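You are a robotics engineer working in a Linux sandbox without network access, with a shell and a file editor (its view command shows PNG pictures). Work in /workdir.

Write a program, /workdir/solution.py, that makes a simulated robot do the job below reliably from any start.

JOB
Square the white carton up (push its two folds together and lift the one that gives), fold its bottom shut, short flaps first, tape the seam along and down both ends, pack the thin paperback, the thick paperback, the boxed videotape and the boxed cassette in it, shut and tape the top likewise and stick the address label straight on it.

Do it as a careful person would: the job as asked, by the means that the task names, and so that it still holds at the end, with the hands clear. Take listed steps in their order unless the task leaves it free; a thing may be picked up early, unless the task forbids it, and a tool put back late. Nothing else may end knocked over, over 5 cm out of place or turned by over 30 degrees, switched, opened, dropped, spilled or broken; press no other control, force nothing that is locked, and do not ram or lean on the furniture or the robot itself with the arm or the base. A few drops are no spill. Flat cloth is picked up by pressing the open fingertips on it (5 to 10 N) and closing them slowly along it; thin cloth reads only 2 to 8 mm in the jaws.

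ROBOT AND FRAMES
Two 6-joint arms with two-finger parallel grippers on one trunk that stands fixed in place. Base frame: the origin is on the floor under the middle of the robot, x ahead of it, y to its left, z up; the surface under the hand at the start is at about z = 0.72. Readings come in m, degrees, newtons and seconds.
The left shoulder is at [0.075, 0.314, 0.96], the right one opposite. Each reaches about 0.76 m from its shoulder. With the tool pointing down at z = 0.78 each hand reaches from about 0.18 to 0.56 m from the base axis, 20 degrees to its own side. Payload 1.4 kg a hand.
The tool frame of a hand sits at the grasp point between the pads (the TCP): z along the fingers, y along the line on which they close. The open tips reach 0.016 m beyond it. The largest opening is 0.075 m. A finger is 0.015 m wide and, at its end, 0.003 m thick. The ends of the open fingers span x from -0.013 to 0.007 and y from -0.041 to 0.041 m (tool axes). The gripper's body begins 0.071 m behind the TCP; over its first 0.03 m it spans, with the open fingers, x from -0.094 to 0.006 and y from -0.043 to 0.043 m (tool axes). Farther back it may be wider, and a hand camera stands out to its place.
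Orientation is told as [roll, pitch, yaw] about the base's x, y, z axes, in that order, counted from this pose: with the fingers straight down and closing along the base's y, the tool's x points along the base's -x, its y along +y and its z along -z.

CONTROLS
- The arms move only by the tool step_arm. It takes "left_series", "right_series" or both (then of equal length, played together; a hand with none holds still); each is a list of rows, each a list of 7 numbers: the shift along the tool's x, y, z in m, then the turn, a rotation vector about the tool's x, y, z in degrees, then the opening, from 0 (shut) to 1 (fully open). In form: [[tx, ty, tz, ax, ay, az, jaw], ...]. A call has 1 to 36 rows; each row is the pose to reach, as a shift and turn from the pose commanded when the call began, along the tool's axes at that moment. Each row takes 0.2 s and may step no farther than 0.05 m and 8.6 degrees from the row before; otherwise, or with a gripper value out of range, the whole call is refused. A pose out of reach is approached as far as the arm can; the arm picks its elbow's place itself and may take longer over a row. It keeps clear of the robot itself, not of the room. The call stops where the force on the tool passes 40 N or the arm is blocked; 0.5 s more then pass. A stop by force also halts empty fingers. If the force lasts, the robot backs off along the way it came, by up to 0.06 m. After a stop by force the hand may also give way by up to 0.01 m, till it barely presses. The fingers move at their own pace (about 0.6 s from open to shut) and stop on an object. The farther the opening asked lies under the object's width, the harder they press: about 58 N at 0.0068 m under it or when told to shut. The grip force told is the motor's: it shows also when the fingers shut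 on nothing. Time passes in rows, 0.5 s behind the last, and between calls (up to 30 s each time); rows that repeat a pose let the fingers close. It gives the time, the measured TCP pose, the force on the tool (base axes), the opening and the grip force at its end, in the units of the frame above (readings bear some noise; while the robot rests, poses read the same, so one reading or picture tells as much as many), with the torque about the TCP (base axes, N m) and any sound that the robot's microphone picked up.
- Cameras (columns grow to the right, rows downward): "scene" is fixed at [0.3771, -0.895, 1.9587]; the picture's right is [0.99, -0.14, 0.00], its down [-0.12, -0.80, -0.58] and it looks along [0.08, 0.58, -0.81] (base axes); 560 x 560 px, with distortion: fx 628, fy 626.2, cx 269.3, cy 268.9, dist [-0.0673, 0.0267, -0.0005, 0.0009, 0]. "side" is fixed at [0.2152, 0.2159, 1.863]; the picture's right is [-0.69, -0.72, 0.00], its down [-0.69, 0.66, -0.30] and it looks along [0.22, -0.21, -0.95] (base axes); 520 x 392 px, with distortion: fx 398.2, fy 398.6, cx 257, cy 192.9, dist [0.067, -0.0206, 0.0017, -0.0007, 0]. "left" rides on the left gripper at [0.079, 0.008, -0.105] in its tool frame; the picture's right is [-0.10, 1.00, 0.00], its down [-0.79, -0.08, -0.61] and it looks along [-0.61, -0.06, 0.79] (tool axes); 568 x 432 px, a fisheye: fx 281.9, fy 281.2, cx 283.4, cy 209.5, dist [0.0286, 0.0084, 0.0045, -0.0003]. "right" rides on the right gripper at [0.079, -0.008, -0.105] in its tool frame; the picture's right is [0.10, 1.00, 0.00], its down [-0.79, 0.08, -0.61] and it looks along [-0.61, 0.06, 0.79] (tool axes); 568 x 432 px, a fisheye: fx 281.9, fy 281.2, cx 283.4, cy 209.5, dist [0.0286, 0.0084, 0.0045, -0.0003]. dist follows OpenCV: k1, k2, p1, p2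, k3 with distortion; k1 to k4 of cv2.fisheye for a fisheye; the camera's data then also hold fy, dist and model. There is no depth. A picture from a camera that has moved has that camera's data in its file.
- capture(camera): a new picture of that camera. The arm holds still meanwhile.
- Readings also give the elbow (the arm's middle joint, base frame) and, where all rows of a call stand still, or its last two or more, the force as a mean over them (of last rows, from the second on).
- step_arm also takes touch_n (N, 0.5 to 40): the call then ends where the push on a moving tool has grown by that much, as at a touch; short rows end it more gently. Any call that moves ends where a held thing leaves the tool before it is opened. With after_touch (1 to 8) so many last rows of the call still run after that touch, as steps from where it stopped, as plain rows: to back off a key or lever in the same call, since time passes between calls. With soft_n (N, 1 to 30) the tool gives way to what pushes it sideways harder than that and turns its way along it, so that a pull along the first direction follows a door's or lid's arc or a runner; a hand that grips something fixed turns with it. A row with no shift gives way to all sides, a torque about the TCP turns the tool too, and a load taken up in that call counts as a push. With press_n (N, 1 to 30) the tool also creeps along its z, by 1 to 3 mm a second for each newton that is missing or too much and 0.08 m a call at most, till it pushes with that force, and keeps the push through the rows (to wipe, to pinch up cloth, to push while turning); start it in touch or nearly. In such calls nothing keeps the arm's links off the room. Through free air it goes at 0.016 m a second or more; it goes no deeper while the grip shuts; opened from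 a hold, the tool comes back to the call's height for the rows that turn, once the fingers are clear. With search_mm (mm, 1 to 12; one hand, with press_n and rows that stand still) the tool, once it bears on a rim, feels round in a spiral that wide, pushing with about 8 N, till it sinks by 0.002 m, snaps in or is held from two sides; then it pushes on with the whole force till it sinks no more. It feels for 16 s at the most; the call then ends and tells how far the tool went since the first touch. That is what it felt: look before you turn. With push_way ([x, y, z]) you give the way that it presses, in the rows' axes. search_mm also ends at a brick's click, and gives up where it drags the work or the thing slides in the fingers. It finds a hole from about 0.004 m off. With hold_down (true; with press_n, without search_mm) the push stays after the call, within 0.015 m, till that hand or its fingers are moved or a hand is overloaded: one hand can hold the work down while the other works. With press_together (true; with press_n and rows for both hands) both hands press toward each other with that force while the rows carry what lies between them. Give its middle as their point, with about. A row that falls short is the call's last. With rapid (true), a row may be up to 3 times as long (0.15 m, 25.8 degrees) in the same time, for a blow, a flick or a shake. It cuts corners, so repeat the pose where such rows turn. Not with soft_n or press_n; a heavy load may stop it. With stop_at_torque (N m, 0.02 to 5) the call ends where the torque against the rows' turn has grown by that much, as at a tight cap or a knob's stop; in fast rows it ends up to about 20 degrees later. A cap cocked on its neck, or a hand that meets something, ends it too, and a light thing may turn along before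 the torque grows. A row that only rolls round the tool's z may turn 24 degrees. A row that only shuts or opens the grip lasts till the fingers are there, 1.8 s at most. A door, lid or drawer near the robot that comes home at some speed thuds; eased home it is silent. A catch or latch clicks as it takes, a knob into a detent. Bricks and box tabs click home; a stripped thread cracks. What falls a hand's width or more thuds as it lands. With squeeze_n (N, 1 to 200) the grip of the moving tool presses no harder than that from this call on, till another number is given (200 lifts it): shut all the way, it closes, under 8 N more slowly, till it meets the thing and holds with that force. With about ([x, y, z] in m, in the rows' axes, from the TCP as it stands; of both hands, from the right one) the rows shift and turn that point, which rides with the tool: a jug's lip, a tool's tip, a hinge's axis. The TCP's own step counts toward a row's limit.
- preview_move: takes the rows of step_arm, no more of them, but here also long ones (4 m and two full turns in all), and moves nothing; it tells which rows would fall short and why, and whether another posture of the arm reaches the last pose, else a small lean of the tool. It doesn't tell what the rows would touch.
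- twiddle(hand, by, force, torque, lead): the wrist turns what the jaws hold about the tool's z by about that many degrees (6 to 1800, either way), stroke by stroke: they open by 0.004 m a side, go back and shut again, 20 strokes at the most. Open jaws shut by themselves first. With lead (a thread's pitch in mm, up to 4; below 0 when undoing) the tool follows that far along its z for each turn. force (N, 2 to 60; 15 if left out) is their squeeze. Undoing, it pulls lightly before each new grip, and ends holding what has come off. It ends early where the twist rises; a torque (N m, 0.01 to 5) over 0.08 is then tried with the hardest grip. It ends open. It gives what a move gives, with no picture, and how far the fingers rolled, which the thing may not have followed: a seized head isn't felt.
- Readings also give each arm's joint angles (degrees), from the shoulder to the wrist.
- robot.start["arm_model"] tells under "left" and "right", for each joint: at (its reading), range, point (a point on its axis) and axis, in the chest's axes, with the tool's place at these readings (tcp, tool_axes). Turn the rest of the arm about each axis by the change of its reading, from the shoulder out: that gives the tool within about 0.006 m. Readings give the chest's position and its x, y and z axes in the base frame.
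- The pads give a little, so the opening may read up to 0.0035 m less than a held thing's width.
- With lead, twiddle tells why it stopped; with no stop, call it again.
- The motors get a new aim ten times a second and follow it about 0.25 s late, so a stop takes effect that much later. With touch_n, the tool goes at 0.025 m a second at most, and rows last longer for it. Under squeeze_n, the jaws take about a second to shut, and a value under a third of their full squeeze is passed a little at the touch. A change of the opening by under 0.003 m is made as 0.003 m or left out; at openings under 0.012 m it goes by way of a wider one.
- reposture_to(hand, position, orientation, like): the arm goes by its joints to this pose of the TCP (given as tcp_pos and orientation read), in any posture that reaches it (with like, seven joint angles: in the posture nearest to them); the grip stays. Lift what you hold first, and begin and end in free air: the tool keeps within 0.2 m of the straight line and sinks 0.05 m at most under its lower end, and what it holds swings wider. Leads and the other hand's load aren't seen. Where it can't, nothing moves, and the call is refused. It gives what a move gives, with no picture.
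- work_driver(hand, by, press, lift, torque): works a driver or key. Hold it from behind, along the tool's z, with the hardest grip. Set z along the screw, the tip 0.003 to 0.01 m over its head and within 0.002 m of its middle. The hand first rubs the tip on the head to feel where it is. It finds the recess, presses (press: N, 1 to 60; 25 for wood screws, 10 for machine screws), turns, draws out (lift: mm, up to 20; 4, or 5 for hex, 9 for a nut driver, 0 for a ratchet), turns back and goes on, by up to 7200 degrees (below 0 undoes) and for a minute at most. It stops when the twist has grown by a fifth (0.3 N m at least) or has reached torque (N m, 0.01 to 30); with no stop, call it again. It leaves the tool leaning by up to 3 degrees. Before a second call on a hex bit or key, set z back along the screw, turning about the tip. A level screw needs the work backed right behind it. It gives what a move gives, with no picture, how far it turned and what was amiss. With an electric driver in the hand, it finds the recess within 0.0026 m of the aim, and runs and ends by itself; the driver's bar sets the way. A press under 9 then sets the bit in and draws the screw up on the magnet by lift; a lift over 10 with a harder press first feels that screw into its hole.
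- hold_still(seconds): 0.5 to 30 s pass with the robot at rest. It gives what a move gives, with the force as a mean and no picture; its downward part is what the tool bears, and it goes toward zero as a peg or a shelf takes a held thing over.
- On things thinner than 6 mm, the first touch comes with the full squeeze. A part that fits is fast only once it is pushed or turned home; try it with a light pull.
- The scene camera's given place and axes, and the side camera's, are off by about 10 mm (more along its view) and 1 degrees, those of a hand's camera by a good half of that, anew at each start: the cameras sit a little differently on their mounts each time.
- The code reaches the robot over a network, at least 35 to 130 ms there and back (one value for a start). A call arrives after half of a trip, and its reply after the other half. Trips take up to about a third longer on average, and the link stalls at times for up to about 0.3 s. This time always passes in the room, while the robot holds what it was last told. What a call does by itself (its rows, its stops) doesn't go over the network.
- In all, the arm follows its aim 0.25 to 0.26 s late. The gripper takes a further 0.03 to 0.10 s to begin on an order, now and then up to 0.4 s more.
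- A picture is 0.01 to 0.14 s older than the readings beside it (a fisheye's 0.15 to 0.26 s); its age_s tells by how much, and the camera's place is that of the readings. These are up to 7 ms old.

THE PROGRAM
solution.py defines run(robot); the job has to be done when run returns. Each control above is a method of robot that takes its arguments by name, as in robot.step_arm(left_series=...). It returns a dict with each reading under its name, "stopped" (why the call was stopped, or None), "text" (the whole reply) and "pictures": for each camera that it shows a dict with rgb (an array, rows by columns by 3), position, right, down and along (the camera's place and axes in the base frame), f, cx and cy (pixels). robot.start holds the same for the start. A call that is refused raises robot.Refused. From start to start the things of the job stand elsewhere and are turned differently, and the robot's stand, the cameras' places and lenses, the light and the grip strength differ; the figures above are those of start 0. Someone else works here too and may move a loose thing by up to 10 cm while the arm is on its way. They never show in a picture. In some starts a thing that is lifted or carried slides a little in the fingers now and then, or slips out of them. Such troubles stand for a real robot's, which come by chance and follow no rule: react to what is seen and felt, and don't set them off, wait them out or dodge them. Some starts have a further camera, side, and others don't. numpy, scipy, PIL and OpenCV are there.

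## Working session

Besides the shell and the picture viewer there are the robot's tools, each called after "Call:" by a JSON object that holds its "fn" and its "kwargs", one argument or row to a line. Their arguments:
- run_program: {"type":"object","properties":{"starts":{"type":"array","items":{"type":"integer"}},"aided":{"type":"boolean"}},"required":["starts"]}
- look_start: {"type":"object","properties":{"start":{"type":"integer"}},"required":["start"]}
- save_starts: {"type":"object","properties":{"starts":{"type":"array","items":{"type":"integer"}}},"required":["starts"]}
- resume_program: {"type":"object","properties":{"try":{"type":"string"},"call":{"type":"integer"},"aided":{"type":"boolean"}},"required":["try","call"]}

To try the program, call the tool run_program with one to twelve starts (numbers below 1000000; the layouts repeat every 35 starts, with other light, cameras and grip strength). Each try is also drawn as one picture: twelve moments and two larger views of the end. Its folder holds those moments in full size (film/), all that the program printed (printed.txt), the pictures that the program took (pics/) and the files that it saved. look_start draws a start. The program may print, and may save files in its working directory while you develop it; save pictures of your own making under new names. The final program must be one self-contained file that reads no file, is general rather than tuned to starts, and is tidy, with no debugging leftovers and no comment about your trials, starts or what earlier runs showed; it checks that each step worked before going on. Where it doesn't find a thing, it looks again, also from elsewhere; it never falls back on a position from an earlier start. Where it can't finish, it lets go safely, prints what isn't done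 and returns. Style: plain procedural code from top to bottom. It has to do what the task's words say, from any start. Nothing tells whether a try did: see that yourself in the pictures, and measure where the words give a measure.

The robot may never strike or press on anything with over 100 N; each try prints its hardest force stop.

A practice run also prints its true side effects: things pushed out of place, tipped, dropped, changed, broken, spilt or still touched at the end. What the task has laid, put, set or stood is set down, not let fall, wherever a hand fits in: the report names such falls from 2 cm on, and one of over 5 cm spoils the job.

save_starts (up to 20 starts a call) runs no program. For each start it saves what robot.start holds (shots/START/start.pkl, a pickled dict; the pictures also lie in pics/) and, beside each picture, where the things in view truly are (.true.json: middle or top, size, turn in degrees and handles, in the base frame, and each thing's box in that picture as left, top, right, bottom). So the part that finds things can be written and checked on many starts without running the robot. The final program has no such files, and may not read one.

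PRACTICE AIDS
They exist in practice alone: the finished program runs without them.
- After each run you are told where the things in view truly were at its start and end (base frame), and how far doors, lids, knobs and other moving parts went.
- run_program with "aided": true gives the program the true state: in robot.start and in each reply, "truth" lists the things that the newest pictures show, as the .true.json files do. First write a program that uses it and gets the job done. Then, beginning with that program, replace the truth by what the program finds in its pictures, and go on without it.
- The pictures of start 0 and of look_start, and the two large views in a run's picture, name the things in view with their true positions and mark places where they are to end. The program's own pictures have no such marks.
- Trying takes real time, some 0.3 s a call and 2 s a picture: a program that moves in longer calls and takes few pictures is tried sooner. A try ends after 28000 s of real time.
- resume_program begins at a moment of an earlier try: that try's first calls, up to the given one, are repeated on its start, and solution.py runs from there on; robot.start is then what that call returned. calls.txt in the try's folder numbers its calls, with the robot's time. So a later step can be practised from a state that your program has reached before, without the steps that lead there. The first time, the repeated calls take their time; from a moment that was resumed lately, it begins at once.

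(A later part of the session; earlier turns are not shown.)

```bash
cd /workdir && cat src/move.py src/cam.py
```

```text
# ---------------------------------------------------------------- moving

def note(r):
    """Keeps a reply, and where the hands truly are."""
    S["last"] = r
    for h in HANDS:
        m = S[h]
        m["read"] = np.array(r[h + "_joint angles"])[JOINTS]
        m["width"], m["force"] = r[h + "_width"], np.array(r[h + "_wrist_force"])
        m["lag"] = m.get("sent", m["read"]) - m["read"]
        place(h)
    return r


def place(h):
    m = S[h]
    m["q"] = m["read"] + m["offset"] + droop(h, m["read"]) - FLEX / SOFT * m["lag"]
    m["p"], m["R"] = forward(h, m["q"])[:2]


def stay(h):
    """Follows the robot when it makes the pose that it has reached its command."""
    m = S[h]
    m["sent"] = m["read"]
    m["aim"] = forward(h, m["read"] + m["offset"] + droop(h, m["read"]))[:2]


def begin(robot):
    S["robot"] = robot
    S["room"] = {"table": [box((0.6, 0, TABLE - 0.05), (0.75, 2, 0.1)), box((-0.1, 0, 0.68), (0.4, 0.8, 0.4))]}
    S["fixed"] = [name for name in robot.start["pictures"] if name not in HANDS]
    S.update({name: {} for name in S["fixed"]})
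    load_arms(robot.start)
    note(robot.start)
    for h in HANDS:
        stay(h)
        S[h]["jaw"] = min(1.0, S[h]["width"] / 0.075)


def blend(a, b, t):
    return a[0] + t * (b[0] - a[0]), a[1] @ Rotation.from_rotvec(t * Rotation.from_matrix(a[1].T @ b[1]).as_rotvec()).as_matrix()


def within_reach(h, p, R, margin=4.0):
    """The axes R, pitched as little as needed for the arm to reach p."""
    if solve(h, p, R)[1] >= margin:
        return R
    pitches = np.array(sorted(range(-70, 71), key=abs))
    across = unit(np.cross(EZ, p - S[h]["shoulder"]))
    choices = Rotation.from_rotvec(np.radians(pitches)[:, None] * across).as_matrix() @ R
    room = solve(h, p, choices)[1]
    return choices[np.argmax(np.minimum(room, margin))]


def play(tracks, **options):
    """Runs rows of true (position, axes, jaw) for one or both hands."""
    for k in range(0, len(next(iter(tracks.values()))), 36):
        series = {}
        for h, track in tracks.items():
            m = S[h]
            p0, R0 = forward(h, m["sent"])[:2]
            series[h + "_series"] = []
            for p, R, m["jaw"] in track[k:k + 36]:
                q = solve(h, p, R)[0]
                m["sent"], m["aim"] = q - m["offset"] - droop(h, q), (p, R)
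                if m.get("weight"):
                    m["sent"] = m["sent"] + give(h, q, m["weight"][0] * EZ, p + R @ m["weight"][1])
                p, R = forward(h, m["sent"])[:2]
                series[h + "_series"].append(np.r_[R0.T @ (p - p0), rotvec(R0.T @ R), m["jaw"]].tolist())
        r = S["robot"].step_arm(**series, **options)
        if not r["stopped"] and "out of reach" in r["text"]:
            r["stopped"] = "out of reach"
        if r["stopped"]:
            for h in HANDS if "passed its limit" in r["stopped"] else tracks:
                S[h]["read"] = np.array(r[h + "_joint angles"])[JOINTS]
                stay(h)
            return note(r)
        note(r)
    return r


def rows(ways, step, turn):
    """Cuts lists of way points, one list for each hand, into rows that are short enough."""
    now = {h: (*S[h]["aim"], S[h]["jaw"]) for h in ways}
    tracks = {h: [] for h in ways}
    for k in range(max(len(w) for w in ways.values())):
        to = {}
        for h, w in ways.items():
            given = (tuple(w[k]) + (None, None))[:3] if k < len(w) else (None, None, None)
            to[h] = tuple(old if new is None else new for old, new in zip(now[h], given))
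        n = max(max(1, math.ceil(np.linalg.norm(to[h][0] - now[h][0]) / step - 1e-6),
                    math.ceil(np.linalg.norm(rotvec(now[h][1].T @ to[h][1])) / turn - 1e-6)) for h in ways)
        for h in ways:
            tracks[h] += [(*blend(now[h], to[h], (i + 1) / n), to[h][2]) for i in range(n)]
        now = to
    return tracks


def go(left=None, right=None, step=0.03, turn=7.0, rest=0, **options):
    """Moves through lists of way points (position, axes, jaw); None keeps a part as it is."""
    ways = {h: w if isinstance(w, list) else [w] for h, w in (("left", left), ("right", right)) if w is not None}
    tracks = {h: [(p, within_reach(h, p, R), jaw) for p, R, jaw in track] for h, track in rows(ways, step, turn).items()}
    return play({h: track + track[-1:] * rest for h, track in rows(tracks, 0.047, 8.1).items()}, **options)


def other(h):
    return HANDS[1 - HANDS.index(h)]


def obstacles(*without):
    return [b for name, boxes in S["room"].items() if name not in without for b in boxes]


def route(h, goal, margin=0.025):
    """Way points to a pose along straight lines of the joints, with a detour where something is in the way."""
    jaw, boxes = max(S[h]["jaw"], goal[2]), obstacles()
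    fellow = arm_balls(other(h), *S[other(h)]["aim"], S[other(h)]["jaw"])[::2]

    def clearance(q):
        balls = arm_balls(h, *forward(h, q)[:2], jaw, q)
        return min(gap(balls, boxes), between(balls[::2], fellow) - 0.02)

    def joints(p, R, up=0.0, back=0.0):
        p = p + up * EZ + back * unit((S[h]["shoulder"] - p) * vec(1, 1, 0))
        low, high = S[h]["range"].T + S[h]["offset"]
        return np.clip(solve(h, p, within_reach(h, p, R, 8))[0], low + 5, high - 5)

    a, b = S[h]["aim"], (goal[0], within_reach(h, *goal[:2]))
    qa, qb = solve(h, *a)[0], solve(h, *b)[0]
    ca, cb = min(margin, clearance(qa)), min(margin, clearance(qb))
    detours = [[]]
    for up, back in ((0.04, 0), (0.08, 0), (0.08, 0.06), (0.13, 0.03), (0.13, 0.1), (0.2, 0.06), (0.2, 0.14), (0.27, 0.1)):
        ua, ub = joints(*a, up, back * 0.5), joints(*b, up, back * 0.5)
        detours += [[ub], [ua], [ua, ub], [ua, joints(*blend(a, b, 0.5), up * 1.3, back), ub]]
    best = (-1.0, None)
    for via in detours:
        stops = [qa] + via + [qb]
        path = np.vstack([np.linspace(p, q, 2 + int(np.abs(q - p).max() / 5))[1:] for p, q in zip(stops, stops[1:])])
        worst = 0.0
        for i in np.random.default_rng(0).permutation(len(path)):
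            need = min(margin, ca + 0.0006 * np.abs(path[i] - qa).max(), cb + 0.0006 * np.abs(path[i] - qb).max())
            worst = min(worst, clearance(path[i]) - need)
            if worst < best[0]:
                break
        if worst > best[0]:
            best = (worst, path)
        if worst > -0.002:
            break
    return [forward(h, q)[:2] + (goal[2],) for q in best[1][:-1]] + [b + (goal[2],)]


def travel(h, goal, **options):
    return go(**{h: route(h, goal)}, step=0.045, turn=8.0, **options)


def finger(p, R, jaw, side=0):
    """The way point that puts the outer corner of one finger's end (side 1 or -1), or the point between both, at p."""
    return np.asarray(p) - R @ vec(0.001, side * (jaw * 0.0375 + 0.0023), 0.016), R, jaw


def finger_now(h, side=0):
    return S[h]["p"] + S[h]["R"] @ vec(0.001, side * (S[h]["width"] / 2 + 0.0023), 0.016)


def moved(way, shift, jaw=None):
    return way[0] + shift, way[1], way[2] if jaw is None else jaw


def ease(h, ways, *without):
    """How well a hand can take way points: the least of its room in the joints (3 mm a degree) and its gap to things."""
    least, boxes = 1.0, obstacles(*without)
    for p, R, jaw in ways:
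        q, room = solve(h, p, R)
        if room < 0:
            return room / 1000
        least = min(least, room / 300, gap(arm_balls(h, p, R, jaw, q), boxes))
    return least


def leaning(h, way, force, at=None):
    """The way point to command so that the hand stays at `way` while it pushes with `force` at the point `at`."""
    p, R = way[:2]
    q = solve(h, p, within_reach(h, p, R))[0]
    p0, R0 = forward(h, q)[:2]
    p1, R1 = forward(h, q + give(h, q, force, p + R @ FINGER_END if at is None else at))[:2]
    return (p + p1 - p0, R1 @ R0.T @ R) + tuple(way[2:])


def settle(most=0.025, times=2, **ways):
    """Commands beyond way points by what the soft arms lack, till the fingertips are there."""
    for _ in range(times):
        moves = {}
        for h, (p, R, jaw) in ways.items():
            lack = p + R @ FINGER_END - S[h]["p"] - S[h]["R"] @ FINGER_END
            beyond = S[h]["aim"][0] + 0.9 * lack - p
            if np.linalg.norm(lack) > 0.0025:
                moves[h] = (p + beyond * min(1.0, most / np.linalg.norm(beyond)), S[h]["aim"][1], jaw)
        if not moves:
            return
        go(**moves, step=0.012)


def search(merit, starts, spread, tries=120):
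    """The numbers near one of the starts that have the most merit, and that merit."""
    dice = np.random.default_rng(1)
    best = sorted(((merit(vec(*x)), vec(*x)) for x in starts), key=lambda b: -b[0])[:3]
    for k in range(tries):
        i = k % len(best) if k < 0.6 * tries else int(np.argmax([b[0] for b in best]))
        x = best[i][1] + dice.normal(size=len(spread)) * spread * (1.1 - k / tries) * (dice.random(len(spread)) < 0.7)
        best[i] = max(best[i], (merit(x), x), key=lambda b: b[0])
    return max(best, key=lambda b: b[0])[::-1]


# ---------------------------------------------------------------- cameras

def camera(name, pic):
    """A picture with its lens and its place."""
    return dict(name=name, rgb=np.asarray(pic["rgb"]), at=np.array(pic["position"], float),
                R=square(np.column_stack([pic["right"], pic["down"], pic["along"]])),
                f=vec(pic["f"], pic.get("fy", pic["f"])), c=vec(pic["cx"], pic["cy"]),
                dist=np.array(pic["dist"], float))


def project(cam, points):
    """Pixels of points in the base frame."""
    P, k = (np.asarray(points, float) - cam["at"]) @ cam["R"], cam["dist"]
    if cam["name"] in HANDS:
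        side = np.maximum(np.hypot(P[..., 0], P[..., 1]), 1e-9)
        angle = np.arctan2(side, P[..., 2])
        s = np.minimum(angle * angle, 2.0)
        xy = P[..., :2] * (angle * (1 + s * (k[0] + s * (k[1] + s * (k[2] + s * k[3])))) / side)[..., None]
    else:
        x, y = (P[..., i] / np.maximum(P[..., 2], 0.01) for i in (0, 1))
        s = np.minimum(x * x + y * y, 1.0)
        g = 1 + s * (k[0] + s * (k[1] + s * k[4]))
        xy = np.stack([x * g + 2 * k[2] * x * y + k[3] * (s + 2 * x * x), y * g + k[2] * (s + 2 * y * y) + 2 * k[3] * x * y], -1)
    return xy * cam["f"] + cam["c"]


def rays(cam, pixels):
    """The lines of sight through pixels, in the camera's axes."""
    K = np.array([[cam["f"][0], 0, cam["c"][0]], [0, cam["f"][1], cam["c"][1]], [0, 0, 1]])
    lens = cv2.fisheye if cam["name"] in HANDS else cv2
    xy = lens.undistortPoints(np.asarray(pixels, float).reshape(-1, 1, 2), K, cam["dist"])[:, 0]
    d = np.c_[xy, np.ones(len(xy))]
    return d / np.linalg.norm(d, axis=1, keepdims=True)


def sample(cam, image, pixels):
    """An image's values at a table of pixels, and where these are in view and not hidden."""
    u, v = pixels[..., 0].astype(np.float32), pixels[..., 1].astype(np.float32)
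    hidden = cv2.remap(cam["hidden"], u, v, cv2.INTER_LINEAR, borderValue=255)
    return cv2.remap(image, u, v, cv2.INTER_LINEAR), hidden == 0


def shadow(cam, balls, grow):
    """The mask of the pixels that balls hide."""
    mask = np.zeros(cam["rgb"].shape[:2], np.uint8)
    far = np.linalg.norm(balls[:, :3] - cam["at"], axis=1)
    for (u, v), d, r in zip(project(cam, balls[:, :3]), far, balls[:, 3] + grow):
        if d > r + 0.01:
            cv2.circle(mask, (int(u), int(v)), int(cam["f"][0] * r / d), 255, -1)
    return mask


def look(name):
    """A new picture, with the camera's true place and the mask of what the robot itself hides."""
    cam = camera(name, S["robot"].capture(camera=name)["pictures"][name])
    if name in HANDS:
        cam["q"] = S[name]["q"]
    if "mount" in S[name]:
        p, R = (S[name]["p"], S[name]["R"]) if name in HANDS else (np.zeros(3), np.eye(3))
        cam["at"], cam["R"] = p + R @ S[name]["mount"][0], R @ S[name]["mount"][1]
    cam["hidden"] = np.zeros(cam["rgb"].shape[:2], np.uint8)
    for h in HANDS:
        m = S[h]
        balls = arm_balls(h, m["p"], m["R"], m["width"] / 0.075, m["q"])
        if h == name:
            cam["hidden"] |= shadow(cam, balls[:len(balls) - ARM_BALLS], 0.008)
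        else:
            cam["hidden"] |= shadow(cam, balls, 0.015)
    return cam
```

```bash
cd /workdir && cat src/see.py src/carton.py src/things.py
```

```text
# ---------------------------------------------------------------- finding flat shapes

def paint(cam, kind):
    """How pale, blue, warm or red the pixels of a picture are."""
    if kind not in cam:
        r, g, b = np.log(cam["rgb"].astype(np.float32) + 8).transpose(2, 0, 1)
        cam.update(pale=np.minimum(r, np.minimum(g, b)), blue=b - (r + g) / 2, warm=r - b, red=r - g)
    return cam[kind]


def from_above(cams, kind, points):
    """The pictures laid over each other at a table of points; nearer cameras count more."""
    total, weights = 0.0, 1e-9
    for cam in cams:
        values, seen = sample(cam, paint(cam, kind), project(cam, points))
        weight = seen / ((points - cam["at"]) ** 2).sum(2) ** 1.5
        total, weights = total + values * weight, weights + weight
    return (total / weights).astype(np.float32), np.float32(weights > 1e-6)


def oblong(x, y, length, width):
    return vec(x, y) + vec([1, 1], [-1, 1], [-1, -1], [1, -1]) * vec(length, width) / 2


def disc(x, y, radius):
    return np.array([(x + radius * cosd(a), y + radius * sind(a)) for a in range(0, 360, 15)])


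def contrast_at(cams, shapes, centre, reach, yaws, pixel):
    """The place and turn at which shapes (height, paint, weight, outline) stand out most, and how much."""
    n, k = round(reach / pixel), round(max(np.linalg.norm(s[3], axis=1).max() for s in shapes) / pixel) + 6
    steps = np.arange(-n - k, n + k + 1) * pixel
    score = np.zeros((len(yaws), 2 * n + 1, 2 * n + 1))
    for z, kind, weight, outline in shapes:
        values, seen = from_above(cams, kind, vec(*centre[:2], z) + steps[:, None, None] * EX + steps[:, None] * EY)
        around = cv2.GaussianBlur(values, (0, 0), 2) / np.maximum(cv2.GaussianBlur(seen, (0, 0), 2), 1e-3)
        detail = np.clip((values - around) * seen, -0.2, 0.2)
        for i, yaw in enumerate(yaws):
            corners = (outline @ rot(EZ, yaw)[:2, :2].T / pixel + k + 0.375)[:, ::-1]
            mask = cv2.fillConvexPoly(np.zeros((8 * k + 4, 8 * k + 4), np.uint8), np.int32(np.round(corners * 64)), 1, shift=4)
            mask = cv2.resize(np.float32(mask), (2 * k + 1, 2 * k + 1), interpolation=cv2.INTER_AREA)
            edge = mask - cv2.GaussianBlur(mask, (0, 0), 2)
            score[i] += weight * cv2.matchTemplate(detail, edge / (edge * edge).sum(), cv2.TM_CCORR)
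    i, x, y = np.unravel_index(score.argmax(), score.shape)
    return vec(centre[0] + (x - n) * pixel, centre[1] + (y - n) * pixel, TABLE), float(yaws[i]), float(score.max())


def find(cams, shapes, centre, reach, yaw=0, turn=180):
    """Searches coarsely and then finely; gives the place on the table, the turn and the contrast."""
    at, yaw, _ = contrast_at(cams, shapes, centre, reach, yaw + np.arange(-turn, turn + 1, 3), 0.004)
    at, yaw, _ = contrast_at(cams, shapes, at, 0.008, yaw + np.arange(-3, 3.1, 0.75), 0.002)
    return contrast_at(cams, shapes, at, 0.003, yaw + np.arange(-1, 1.1, 0.25), 0.001)


FLAT = [(0.73, "pale", 1.0, oblong(0, 0, 0.374, 0.276))] + [(0.73, "pale", -0.15, oblong(-0.035, y, 0.006, 0.07)) for y in (-0.1, 0.1)]
GUN = [(0.782, "warm", 0.3, disc(0.129, 0.027, 0.053)), (0.784, "blue", 0.3, disc(0.129, 0.027, 0.036)),
       (0.765, "blue", 1.0, oblong(0, 0, 0.122, 0.026))]
LABEL = [(0.803, "pale", 1.0, oblong(0, 0, 0.114, 0.076))]
ITEMS = {"thin paperback": dict(size=(0.176, 0.02, 0.108), slot=-0.084, paint=("pale", -1.0)),
         "thick paperback": dict(size=(0.178, 0.03, 0.11), slot=-0.028, paint=("blue", 1.0)),
         "boxed videotape": dict(size=(0.19, 0.027, 0.105), slot=0.031, paint=("pale", 0.7)),
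         "boxed cassette": dict(size=(0.109, 0.017, 0.07), slot=0.084, paint=("red", 1.0))}
RACK_FLOOR = 0.728


def spine(name, y=0.0):
    item = ITEMS[name]
    return (RACK_FLOOR + item["size"][2], *item["paint"], oblong(0, y, *item["size"][:2]))


# ---------------------------------------------------------------- the carton

LONG, WIDE, HIGH, FLAP, CARD = 0.22, 0.15, 0.126, 0.075, 0.0035


def carton(at, R, shear=90.0, flaps=None):
    """A carton's state. R's columns run along the seam, across it and out of the end that is worked on.
    Walls and flaps 0 and 2 are the short ones; flaps[0] are at that end; a flap is shut at 90 degrees."""
    return dict(at=np.array(at, float), R=R, shear=shear, flaps=np.zeros((2, 4)) if flaps is None else np.array(flaps, float))


def lying(centre, yaw, shear):
    d = rot(EZ, yaw) @ EX
    return carton(vec(*centre[:2], TABLE + CARD + WIDE / 2 * sind(shear)), np.column_stack([d, EZ, np.cross(d, EZ)]), shear)


def wall(c, k):
    """The middle of a wall's inner face, and the directions along it and out of it."""
    d, m, u = c["R"].T
    slant = cosd(c["shear"]) * d + sind(c["shear"]) * m
    middle, along = ((LONG / 2 * d, slant), (WIDE / 2 * slant, -d), (-LONG / 2 * d, -slant), (-WIDE / 2 * slant, d))[k]
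    return c["at"] + middle, along, np.cross(along, u)


def flap(c, k, angle, end=0):
    """The middle of a flap's hinge, and the directions along the hinge, up the flap and out of its outer face."""
    middle, along, out = wall(c, k)
    u = c["R"][:, 2] * (1, -1)[end]
    hinge = middle + u * (HIGH / 2 - (CARD, 0)[k % 2])
    return hinge, along, cosd(angle) * u - sind(angle) * out, cosd(angle) * out + sind(angle) * u


def panels(c):
    """The four walls and the eight flaps as boxes."""
    boxes = []
    for k in range(4):
        middle, along, out = wall(c, k)
        boxes.append(box(middle + out * CARD / 2, ((WIDE, LONG)[k % 2], HIGH, CARD), np.column_stack([along, c["R"][:, 2], out])))
    for end, k in np.ndindex(2, 4):
        hinge, along, up, out = flap(c, k, c["flaps"][end, k], end)
        boxes.append(box(hinge + up * FLAP / 2 + out * CARD / 2, ((WIDE - 0.006, LONG)[k % 2], FLAP, CARD), np.column_stack([along, up, out])))
    return boxes


def rims(c):
    """Points round both faces of all panels."""
    t = np.linspace(-1, 1, 9)[:-1] + 0.125
    ring = np.r_[np.c_[t, -np.ones(8)], np.c_[np.ones(8), t], np.c_[-t, np.ones(8)], np.c_[-np.ones(8), -t]]
    ring = np.array([np.c_[ring, np.full(32, side)] for side in (-1, 1)])
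    return np.concatenate([centre + (ring * half) @ R.T for centre, half, R in panels(c)])


def card_paint(cam):
    """How much the pixels of a picture look like white card, lit or in shade."""
    if "card" not in cam:
        colour = np.log(cam["rgb"].astype(np.float32) + 8) - S[cam["name"]].get("cast", 0)
        r, g, b = np.float32(colour).transpose(2, 0, 1)
        tint = np.maximum(np.maximum(g, b) - r, r - b)
        cam["card"] = np.clip((0.42 - tint) / 0.34, 0, 1) * np.clip((np.minimum(r, b) - 3.9) / 1.2, 0, 1)
    return cam["card"]


def outline(cam, c):
    """Which rim points lie on the carton's outline in a picture, and the outline's outward normals there."""
    px = project(cam, rims(c)).reshape(-1, 4, 8, 2)
    along = np.gradient(px, axis=2)
    corners = px[:, :, :1] - along[:, :, :1] / 2
    mask = np.zeros(np.array(cam["hidden"].shape) * 2, np.uint8)
    for face in np.concatenate([corners, px], 2).reshape(len(px), -1, 2):
        cv2.fillPoly(mask, [np.int32(face * 32 + 8)], 1, shift=4)
    mask = cv2.morphologyEx(mask, cv2.MORPH_CLOSE, np.ones((9, 9), np.uint8))
    px, along = px.reshape(-1, 2), along.reshape(-1, 2)
    normal = along[:, ::-1] * vec(1, -1) / (np.linalg.norm(along, axis=1, keepdims=True) + 1e-9)
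    probes = px[:, None] + normal[:, None] * vec(-5, -0.9, 0.9, 5)[:, None]
    inside = cv2.remap(mask, *np.float32(probes * 2 + 0.5).transpose(2, 0, 1), cv2.INTER_NEAREST) > 0
    side = 1 * (inside[:, 1] & ~inside[:, 2:].any(1)) - 1 * (inside[:, 2] & ~inside[:, :2].any(1))
    which = np.flatnonzero((side != 0) & sample(cam, cam["hidden"], probes)[1].all(1))
    return which, normal[which] * side[which, None]


def varied(c, x):
    return carton(c["at"] + x[:3], turned(x[3:6]) @ c["R"], c["shear"] + x[6], c["flaps"] + x[7:].reshape(2, 4))


def fit_carton(cams, c, shift=0.02, turn=6.0, shear=3.0, flaps=(6.0, 2.0), tilt=0.3, rise=0.001, reaches=(24, 16, 10, 6, 4, 3)):
    """Moves a guess of the carton till its outline lies on the edges in the pictures; "seen" is the part that does."""
    prior = np.r_[shift, shift, rise, tilt, tilt, turn, shear, (np.zeros((4, 2)) + flaps).T.ravel()]
    x, seen = np.zeros(15), 0.0
    for reach in reaches:
        now, found, offsets = varied(c, x), [], np.arange(-reach - 2, reach + 3)
        points = rims(now).reshape(-1, 3)
        for cam in cams:
            which, normal = outline(cam, now)
            if len(which):
                px = project(cam, points[which])
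                values, clear = sample(cam, card_paint(cam), px[:, None] + normal[:, None] * offsets[:, None])
                drop = (values[:, :-2] - values[:, 2:]) * (clear[:, :-2] & clear[:, 2:])
                best = 1 + (drop * np.exp(-0.7 * (offsets[1:-1] / reach) ** 2))[:, 1:-1].argmax(1)
                before, peak, after = (drop[np.arange(len(px)), best + i] for i in (-1, 0, 1))
                offset = offsets[best + 1] + np.clip((after - before) / (4 * peak - 2 * before - 2 * after + 1e-6), -1, 1)
                found.append((cam, which, normal, (px * normal).sum(1) + offset, peak > 0.12))
        if not found:
            break

        def errors(x):
            points = rims(varied(c, x)).reshape(-1, 3)
            return np.concatenate([np.where(edge, (project(cam, points[which]) * normal).sum(1) - there, 99)
                                   for cam, which, normal, there, edge in found])
        x = robust_step(errors, x, prior, 0.4 * reach)
        seen = float(np.mean(np.abs(errors(x)) < 1.5))
    return dict(varied(c, x), seen=seen)


# ---------------------------------------------------------------- the things on the table

BOARD = [(0.728, "warm", 1.0, oblong(0, 0, 0.34, 0.27)), (0.728, "warm", -1.0, oblong(0, 0, 0.326, 0.256))]
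RACK = [spine(name, item["slot"]) for name, item in ITEMS.items()]
HANDLE = 0.757


def standing(spot, parts):
    """Boxes (x, y, length, width, top) that stand on the table round a spot (place, turn)."""
    R = rot(EZ, spot[1])
    return [box(spot[0] + R @ vec(x, y, (top - TABLE) / 2), (length, width, top - TABLE), R) for x, y, length, width, top in parts]


def put(name, spot):
    """Notes where a thing stands, and the room that it takes."""
    S[name] = spot[:2]
    if name in ITEMS:
        length, width, height = ITEMS[name]["size"]
        parts = [(0, 0, length, width, RACK_FLOOR + height)]
    else:
        parts = {"gun": [(0, 0, 0.124, 0.025, 0.77), (0.06, 0, 0.025, 0.07, 0.786), (0.129, 0.027, 0.106, 0.06, 0.786),
                         (0.129, 0.027, 0.06, 0.106, 0.786), (0.205, -0.018, 0.085, 0.06, 0.786)],
                 "label": [(0.026, 0, 0.12, 0.118, 0.803)], "board": [(0, 0, 0.34, 0.27, 0.728)],
                 "rack": [(0, 0, 0.205, 0.2, 0.75)]}[name]
    S["room"][name] = standing(spot, parts)
    if name == "label":
        S["room"][name].append(box(spot[0] + 0.082 * EZ, (0.114, 0.076, 0.004), rot(EZ, spot[1])))


def beside(spot, x, y, z=0.0):
    return spot[0] + rot(EZ, spot[1]) @ vec(x, y, z)


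def put_carton(c):
    S["carton"], S["room"]["carton"] = c, panels(c)


def table_limits(cams):
    """Notes the table's near edge, and walls off what stands behind the bare table."""
    xs, ys = np.arange(0.15, 0.95, 0.01), np.arange(-0.4, 0.41, 0.05)
    points = xs[:, None, None] * EX + ys[:, None] * EY + TABLE * EZ
    votes = np.zeros(points.shape[:2], np.float32)
    for cam in cams:
        if cam["name"] in HANDS:
            red, seen = sample(cam, cv2.blur(paint(cam, "red"), (3, 3)), project(cam, points))
            votes += seen & (red - S[cam["name"]]["cast"] @ vec(1, -1, 0) < -0.13)
    covered = np.abs((points - S["carton"]["at"]) @ S["carton"]["R"])
    bare = (votes >= 2) | ((covered[..., 0] < 0.19) & (covered[..., 2] < 0.14))
    bare = bare & np.roll(bare, 1, 0)
    far = np.where(bare.any(0), xs[::-1][bare[::-1].argmax(0)], 0.6)
    S["room"]["far"] = [box((x + 0.105, y, TABLE + 0.17), (0.2, 0.05, 0.34)) for x, y in zip(far, ys) if x < 0.85]
    S["edge"] = float(np.median(xs[(votes >= 2).argmax(0)][np.abs(ys) < 0.26]))


def colour_casts(cams):
    """Takes each camera's idea of white from the flat carton."""
    c = S["carton"]
    points = c["at"] + np.stack(np.meshgrid(np.linspace(-0.15, 0.15, 8), [0.005], np.linspace(-0.1, 0.1, 8)), -1)[0] @ c["R"].T
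    for name in {cam["name"] for cam in cams}:
        samples = [sample(cam, cam["rgb"], project(cam, points)) for cam in cams if cam["name"] == name]
        colours = np.log(np.vstack([values[seen] for values, seen in samples] + [[(200, 200, 200)]]) + 8.0)
        S[name]["cast"] = np.clip(np.median(colours - colours.mean(1, keepdims=True), 0), -0.12, 0.12)


def viewpoint(h, target, sideways=0, least=0.3):
    """A way point from which a hand's camera sees a target clear of the fingers."""
    azimuth = heading(target - S[h]["shoulder"]) + sideways
    best = (-1, None)
    for far in least + np.arange(0, 0.21, 0.04):
        for tilt in range(-20, 46, 5):
            R = rot(EZ, azimuth) @ rot(EY, -tilt) @ DOWN
            way = (target - R @ (far * unit((-0.35, 0, 0.94)) + S[h]["mount"][0]), R, 1.0)
            merit = min(ease(h, [way]), 0.03) - 0.01 * far - 1e-5 * tilt
            best = max(best, (merit, way), key=lambda b: b[0])
    return best[1]


def view(h, target, sideways=0, least=0.3):
    travel(h, viewpoint(h, target, sideways, least), rest=1)
    return look(h)


def aside(*hands):
    """Takes hands to their own sides, from where their cameras see the middle of the table."""
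    for h in hands:
        side = (1, -1)[h == "right"]
        travel(h, (vec(0.3, side * 0.2, 1.0), rot(EZ, -40 * side) @ rot(EY, -30) @ DOWN, S[h]["jaw"]))


def pictures(*hands):
    """New pictures of the fixed cameras and of these hands' cameras."""
    return [look(name) for name in S["fixed"] + list(hands)]


SHAPES = {"flat carton": (FLAT, 0.07), "gun": (GUN, 0.045), "label": (LABEL, 0.15), "board": (BOARD, 0.045), "rack": (RACK, 0.11)}


def spot_of(name, cams, centre, reach, yaw=0, turn=180, hands=HANDS):
    """Where a thing is; if it doesn't stand out in the pictures, the hands look for it from other sides."""
    shapes, enough = SHAPES[name]
    for h, sideways in [(h, sideways) for sideways in (0, 30, -30) for h in hands] + [(None, 0)]:
        at, found, contrast = find(cams, shapes, centre, reach, yaw, turn)
        log("   find", name, at[:2].round(3), round(found, 1), round(contrast, 2))
        if contrast > enough:
            return at, wrapped(found)
        if h:
            cams, reach = cams + [view(h, vec(*centre[:2], TABLE), sideways)], max(reach, 0.15)
    raise Trouble(f"the {name} is not found")


def has_moved(name, spot, cams):
    """Whether a thing stands out much better somewhere else than where it was."""
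    here = contrast_at(cams, SHAPES[name][0], spot[0], 0.008, spot[1] + vec(-3, 0, 3), 0.004)[2]
    return contrast_at(cams, SHAPES[name][0], spot[0], 0.12, spot[1] + np.arange(-30, 31, 3), 0.004)[2] > 1.25 * here


def put_rack(spot):
    put("rack", spot)
    for name, item in ITEMS.items():
        put(name, (beside(spot, 0, item["slot"]), spot[1]))


def find_things():
    for _ in range(2):
        cams = survey()
        if calibrate(cams):
            break
    put_carton(lying(*spot_of("flat carton", cams, (0.5, 0.05), 0.3), 2))
    colour_casts(cams)
    table_limits(cams)
    put("board", spot_of("board", cams, (0.47, -0.36), 0.2, 0, 45, ["right"]))
    put("gun", spot_of("gun", cams, S["board"][0], 0.2, hands=["right"]))
    put("label", spot_of("label", cams, S["board"][0], 0.2, S["board"][1], 90, ["right"]))
    put_rack(spot_of("rack", cams, (0.5, 0.35), 0.28, hands=["left"]))
    S["gun's place"] = S["gun"]
```

```bash
cd /workdir && cat src/stand.py src/fold.py src/turn.py
```

```text
# ---------------------------------------------------------------- standing the carton up

def facing(c):
    """The same standing carton, with its seam told as running toward the near left."""
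    if c["R"][:, 0] @ vec(-1, 1, 0) > 0:
        return c
    return dict(c, R=c["R"] * vec(-1, -1, 1), flaps=np.roll(c["flaps"], 2, 1))


def upright(x, y, azimuth, like):
    """A carton like the given one, standing on the end that is not worked on."""
    below = FLAP if like["flaps"][1].max() < 45 else CARD
    return carton(vec(x, y, TABLE + below + HIGH / 2), rot(EZ, azimuth), like["shear"], like["flaps"])


def carton_balls(c):
    return np.c_[rims(c).reshape(-1, 3)[::3], np.zeros(256)]


def work_spot(c, wish=(0.455, -0.025, 132)):
    """The carton standing where both hands can work on it."""
    things = obstacles("table", "carton")

    def merit(x):
        return min(gap(carton_balls(upright(*x, c)), things), 0.025) - np.abs(x - wish) @ (0.3, 0.2, 0.002)
    return upright(*search(merit, [wish], (0.01, 0.015, 2), 40)[0], c)


def watch(*hands, flaps=None, **freedom):
    """Finds the carton anew near where it was."""
    c = S["carton"]
    if flaps is not None:
        c["flaps"][0] = flaps
    put_carton(fit_carton(pictures(*hands), c, **freedom))
    return S["carton"]


def stand_up():
    """Takes the lying carton by its upper long flap and stands it on its far end."""
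    c = S["carton"]
    goal = work_spot(c)
    yaw, reach = heading(c["R"][:, 0]), TABLE - goal["at"][2]
    turn = wrapped(heading(-goal["R"][:, 0]) - yaw)

    def posed(s, lift, bend):
        R = rot(EZ, turn * s * s) @ rot(c["R"][:, 0], -90 * s) @ c["R"]
        at = c["at"] + (goal["at"] - c["at"]) * s * (2 - s)
        at[2] = TABLE + lift - R[2] @ vec(0, -WIDE / 2 - CARD, reach)
        return carton(at, R, c["shear"], c["flaps"] + np.array([[0, -bend * (1 - s), 0, 0], [0] * 4]))

    def grip(x, s, lift=0.004, jaw=0.0):
        now = posed(s, lift, x[2])
        hinge, along, up, out = flap(now, 1, now["flaps"][0, 1])
        return hinge + 0.045 * up + x[0] * along + out * CARD / 2, axes(-cosd(x[1]) * up - sind(x[1]) * along, y=out), jaw

    def before(x, back):
        p, R, _ = grip(x, 0)
        return p - 0.018 * R[:, 1] - back * R[:, 2], R, 1.0

    def merit(x):
        ways = [before(x, 0.07)] + [grip(x, s) for s in (0, 0.3, 0.6, 1)]
        return min(ease("left", ways, "carton"), 0.025) - np.abs(x - (0.03, 40, 28)) @ (0.1, 2e-4, 4e-4)
    x, room = search(merit, [(0.03, 40, 28)], (0.015, 8, 4), 40)
    log("   stand", x, room, goal["at"], heading(goal["R"][:, 0]), min(gap(carton_balls(posed(s, 0.004, 0)), obstacles("table", "carton")) for s in np.linspace(0, 1, 9)))
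    travel("left", before(x, 0.08))
    go(left=before(x, 0), step=0.015, rest=1)
    p, R, _ = grip(x, 0)
    go(left=[(p - share * 0.018 * R[:, 1], R, jaw) for share, jaw in ((0.6, 0.6), (0.3, 0.3), (0, 0.1), (0, 0))], rest=2, squeeze_n=200)
    log("   width", S["left"]["width"])
    go(left=[grip(x, s) for s in np.linspace(0, 1, 9)[1:]] + [grip(x, 1, 0)], step=0.02, rest=2)
    p, R, _ = grip(x, 1, 0)
    go(left=[(p, R, 0.2), (p, R, 0.4), (p, R, 0.4), (p - 0.08 * R[:, 2],)], step=0.02)
    put_carton(goal)
    aside("left")
    watch(*HANDS, shear=6)
    check("stood")


# ---------------------------------------------------------------- folding an end shut

def rim_at(d=0.0, m=0.0, z=0.0):
    """A point told from the middle of the carton's upper rim, along and across the seam."""
    c = S["carton"]
    return c["at"] + c["R"] @ vec(d, m, HIGH / 2 + z)


def on_flap(k, angle, up_by, off=0.0, clear=0.0):
    hinge, along, up, out = flap(S["carton"], k, angle)
    return hinge + up_by * up + (off if k in (0, 3) else -off) * along + (CARD + clear) * out


def pinch(k, angle, lean, off, up_by, jaw):
    """The way point at which the fingers straddle a flap, leaning in its plane toward the robot."""
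    _, along, up, out = flap(S["carton"], k, angle)
    along = along if k in (0, 3) else -along
    return on_flap(k, angle, up_by, off, -CARD / 2), axes(-cosd(lean) * up - sind(lean) * along, x=cosd(lean) * along - sind(lean) * up), jaw


def tilted(yaw, along, across):
    """Tool axes that lean along and across the seam."""
    R = S["carton"]["R"]
    return axes(-R @ vec(math.tan(math.radians(along)), math.tan(math.radians(across)), 1), x=R @ rot(EZ, yaw) @ EX)


def short_pinch(k, angle, up_by=0.068, jaw=0.0):
    return pinch(k, angle, 32, -0.002, up_by, jaw)


def long_pinch(k, angle, jaw=0.0, off=0.096):
    return pinch(k, angle, 69 if k == 3 else 62, off, 0.06, jaw)


def crease_short(k):
    """The right hand bends a short flap in till it stays aslant, and keeps hold of it."""
    angle = S["carton"]["flaps"][0, k]
    travel("right", short_pinch(k, angle, 0.125, 0.6))
    go(right=short_pinch(k, angle, jaw=0.6), step=0.02, rest=1)
    go(right=short_pinch(k, angle), rest=2, squeeze_n=40)
    go(right=[short_pinch(k, a) for a in (10, 20, 30, 40, 50) if a > angle], rest=10)
    go(right=[short_pinch(k, a) for a in (37, 24)], rest=1)
    S["carton"]["flaps"][0, k] = 24


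def fold_short_flaps(depth):
    """Ends with the right hand's open fingertips holding both short flaps down by this depth."""
    crease_short(0)
    go(right=[short_pinch(0, 24, jaw=0.3), short_pinch(0, 24, jaw=0.6), short_pinch(0, 24, 0.125, 0.6)])
    watch("left"); check("creased 0")
    crease_short(2)
    watch("left"); check("creased 2")

    def push(angle, force, clear=0.0):
        way = finger(on_flap(0, angle, np.interp(angle, (30, 60, 100), (0.06, 0.056, 0.048)), 0, clear),
                     tilted(0, np.interp(angle, (30, 95), (42, 55)), 0), 0)
        return leaning("left", way, -force * flap(S["carton"], 0, angle)[3])

    def bear(force):
        return leaning("left", finger(on_flap(0, 106, 0.044), tilted(0, 74, 0), 0), -force * EZ, rim_at(0.105))
    travel("left", push(20, 0, 0.025))
    go(left=[push(*step) for step in ((25, 0), (40, 2), (55, 3.5), (70, 4.5), (85, 5.5), (100, 6))] + [bear(6), moved(bear(13), -0.004 * EZ)], step=0.012)
    watch(flaps=(100, 0, 24, 0)); check("bear", ["left"])

    def press(angle, lean, force, off=0.0, jaw=0.6):
        R, out = short_pinch(2, lean)[1], flap(S["carton"], 2, angle)[3]
        return leaning("right", finger(on_flap(2, angle, 0.056, off, 0.0023), R, jaw, np.sign(R[:, 1] @ flap(S["carton"], 2, lean)[3])), -force * out)
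    go(right=[press(26, 24, 0, 0, jaw) for jaw in (0.2, 0.4, 0.6)] + [press(*step) for step in (
        (40, 24, 2), (55, 20, 3.5), (70, 14, 5, 0.005), (85, 7, 5, 0.01), (100, 0, 5, 0.012), (120, 0, 5, 0.012))], step=0.012, rest=15)
    watch(flaps=(100, 0, 110, 0)); check("pressed", ["right"])
    go(right=[plug(-0.006, 0.6, -0.035), plug(-0.006, 0.8, -0.018), plug(-0.006, 1, -0.003)], step=0.008)
    watch(); check("slid", ["right"])
    settle(right=plug(-0.006))
    go(right=moved(S["right"]["aim"] + (1,), (0.006 - depth) * EZ))
    go(left=[moved(bear(0), 0.02 * EZ), finger(rim_at(0.1, 0, 0.04), tilted(0, 55, 0), 0), finger(rim_at(0.16, 0, 0.05), tilted(0, 55, 0), 0)])
    watch(); check("plugged", ["right"])


def plug(z, jaw=1.0, d=0.0, m=0.018):
    return finger(rim_at(d, m, z), tilted(90, 0, 22), jaw)


def drag_to(goal, grip):
    """Moves the standing carton by a flap that the left hand holds."""
    c, ways = S["carton"], []
    for t in np.linspace(0, 1, 4)[1:]:
        S["carton"] = dict(c, **dict(zip(("at", "R"), blend((c["at"], c["R"]), (goal["at"], goal["R"]), t))))
        ways.append(grip())
    go(left=ways, step=0.015, turn=4)
    put_carton(S["carton"])


def fold_long_flaps():
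    """Creases both long flaps over the short ones, and ends with the left hand holding them shut."""
    for k in (3, 1):
        angle = S["carton"]["flaps"][0, k]
        go(left=[long_pinch(k, angle, 0.5, 0.165), long_pinch(k, angle, 0.5)], rest=1)
        go(left=long_pinch(k, angle), rest=2, squeeze_n=200)
        go(left=[long_pinch(k, a) for a in (10, 20, 30, 40, 54) if a > angle])
        if k == 3:
            go(right=[plug(0), plug(0.03, 0.5, 0, 0.024), plug(0.1, 0, 0, 0.048)])
            aside("right")
        go(left=[long_pinch(k, a) for a in (62, 70, 76)])
        if k == 1:
            watch("right", flaps=(88, 74, 88, 40))
            drag_to(work_spot(S["carton"], (0.44, -0.015, 138)), lambda: long_pinch(1, 76))
        note(S["robot"].hold_still(seconds=15))
        snap(); check("76")
        go(left=[long_pinch(k, a) for a in (66, 55, 44)] + [long_pinch(k, 44, 0.4)] * 2 + [long_pinch(k, 44, 0.4, 0.17)])
        watch("right", flaps=(88, 43 * (k == 1), 88, 43)); check("creased")
    mark("creased")

    go(left=[on_both(44, 0 * EZ, 0.035, 0.145), on_both(44, 0 * EZ, 0.03)])
    go(left=[on_both(angle, -force * EZ) for angle, force in ((44, 0), (55, 4), (66, 9), (78, 14), (90, 18))], step=0.012)
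    watch("right", flaps=(90, 88, 90, 88)); check("held", ["left"])


def on_both(angle, force, above=0.0, d=0.05):
    """The left hand with a fingertip on each long flap."""
    jaw = min(1.0, (0.0768 - 0.053 * sind(angle)) / 0.04)
    return leaning("left", finger(rim_at(d, 0, 0.053 * cosd(angle) + 0.003 + above), tilted(0, 60, 0), jaw), force)


# ---------------------------------------------------------------- turning the carton over

def end_grip(h, x, c, clear=0.0, force=0.0):
    """A hand's shut fingertips at the middle of an end wall; x tells how it is toed in, pitched and rolled."""
    side = (1, -1)[h == "right"]
    d, m, u = c["R"].T
    R = axes(-side * sind(x[0]) * d - cosd(x[0]) * (cosd(x[1]) * u + sind(x[1]) * m), x=d) @ rot(EZ, x[2] - 90)
    return leaning(h, finger(c["at"] + side * (LONG / 2 + CARD + 0.002 + clear) * d - 0.008 * u, R, 0), -side * force * d)


def tipped(c, goal, s, lift=0.014):
    """The standing carton, part of its way to lying at (x, y, azimuth) with the open end toward the robot."""
    R = rot(EZ, (goal[2] - heading(c["R"][:, 0])) * min(1, 1.6 * s)) @ rot(c["R"][:, 0], 90 * s) @ c["R"]
    at = c["at"] + (goal - c["at"]) * s * (2 - s)
    at[2] = TABLE + lift - R[2] @ vec(0, -WIDE / 2 - CARD, -HIGH / 2 - FLAP)
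    return carton(at, R, c["shear"], c["flaps"])


def best_tipping(c):
    """Where to lay the carton, and the two hands' grips for that."""
    wish, things = vec(0.45, 0, 90, 36, 76, 0, 36, 76, 0), obstacles("table", "carton")

    def merit(x):
        path = [tipped(c, x[:3], s) for s in (0.3, 0.6, 1)]
        least = min(0.02, min(gap(carton_balls(now), things) for now in path), x[0] - 0.1 - S["edge"], (min(x[3], x[6]) - 22) / 250)
        for h, grip in zip(HANDS, (x[3:6], x[6:])):
            ways = [end_grip(h, grip, now) for now in path] + [end_grip(h, grip, now, 0.02) for now in (c, path[-1])]
            least = min(least, ease(h, ways, "carton"))
        return least - np.abs(x - wish) @ (0.06, 0.06, 2e-4, 1e-4, 5e-5, 3e-4, 1e-4, 5e-5, 3e-4)
    x, room = search(merit, [wish], (0.012, 0.015, 4, 4, 6, 4, 4, 6, 4), 120)
    log("   tipping", np.round(x, 3), room)
    return x[:3], dict(left=x[3:6], right=x[6:])


def lay_down():
    """Takes the standing carton between both hands and lays it on its side."""
    c = S["carton"]
    goal, grips = best_tipping(c)
    end = tipped(c, goal, 1, 0)

    def both(*steps):
        return {h: [end_grip(h, grips[h], *step) for step in steps] for h in HANDS}
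    for h, ways in both((c, 0.025)).items():
        travel(h, ways[0])
    go(**both((c, 0.004), (c,), (c, 0, 7)), step=0.007, rest=1)
    check("squeezed", HANDS)
    go(**both(*[(tipped(c, goal, s), 0, 7) for s in np.linspace(0, 1, 9)], (tipped(c, goal, 1, -0.003), 0, 7)), step=0.015, turn=5)
    go(**both((end,), (end, 0.02)), step=0.012)
    put_carton(carton(end["at"], end["R"] * vec(-1, 1, -1), 90, c["flaps"][::-1]))
    aside(*HANDS)
    watch(*HANDS, shift=0.03, turn=10)
    check("lying")
```

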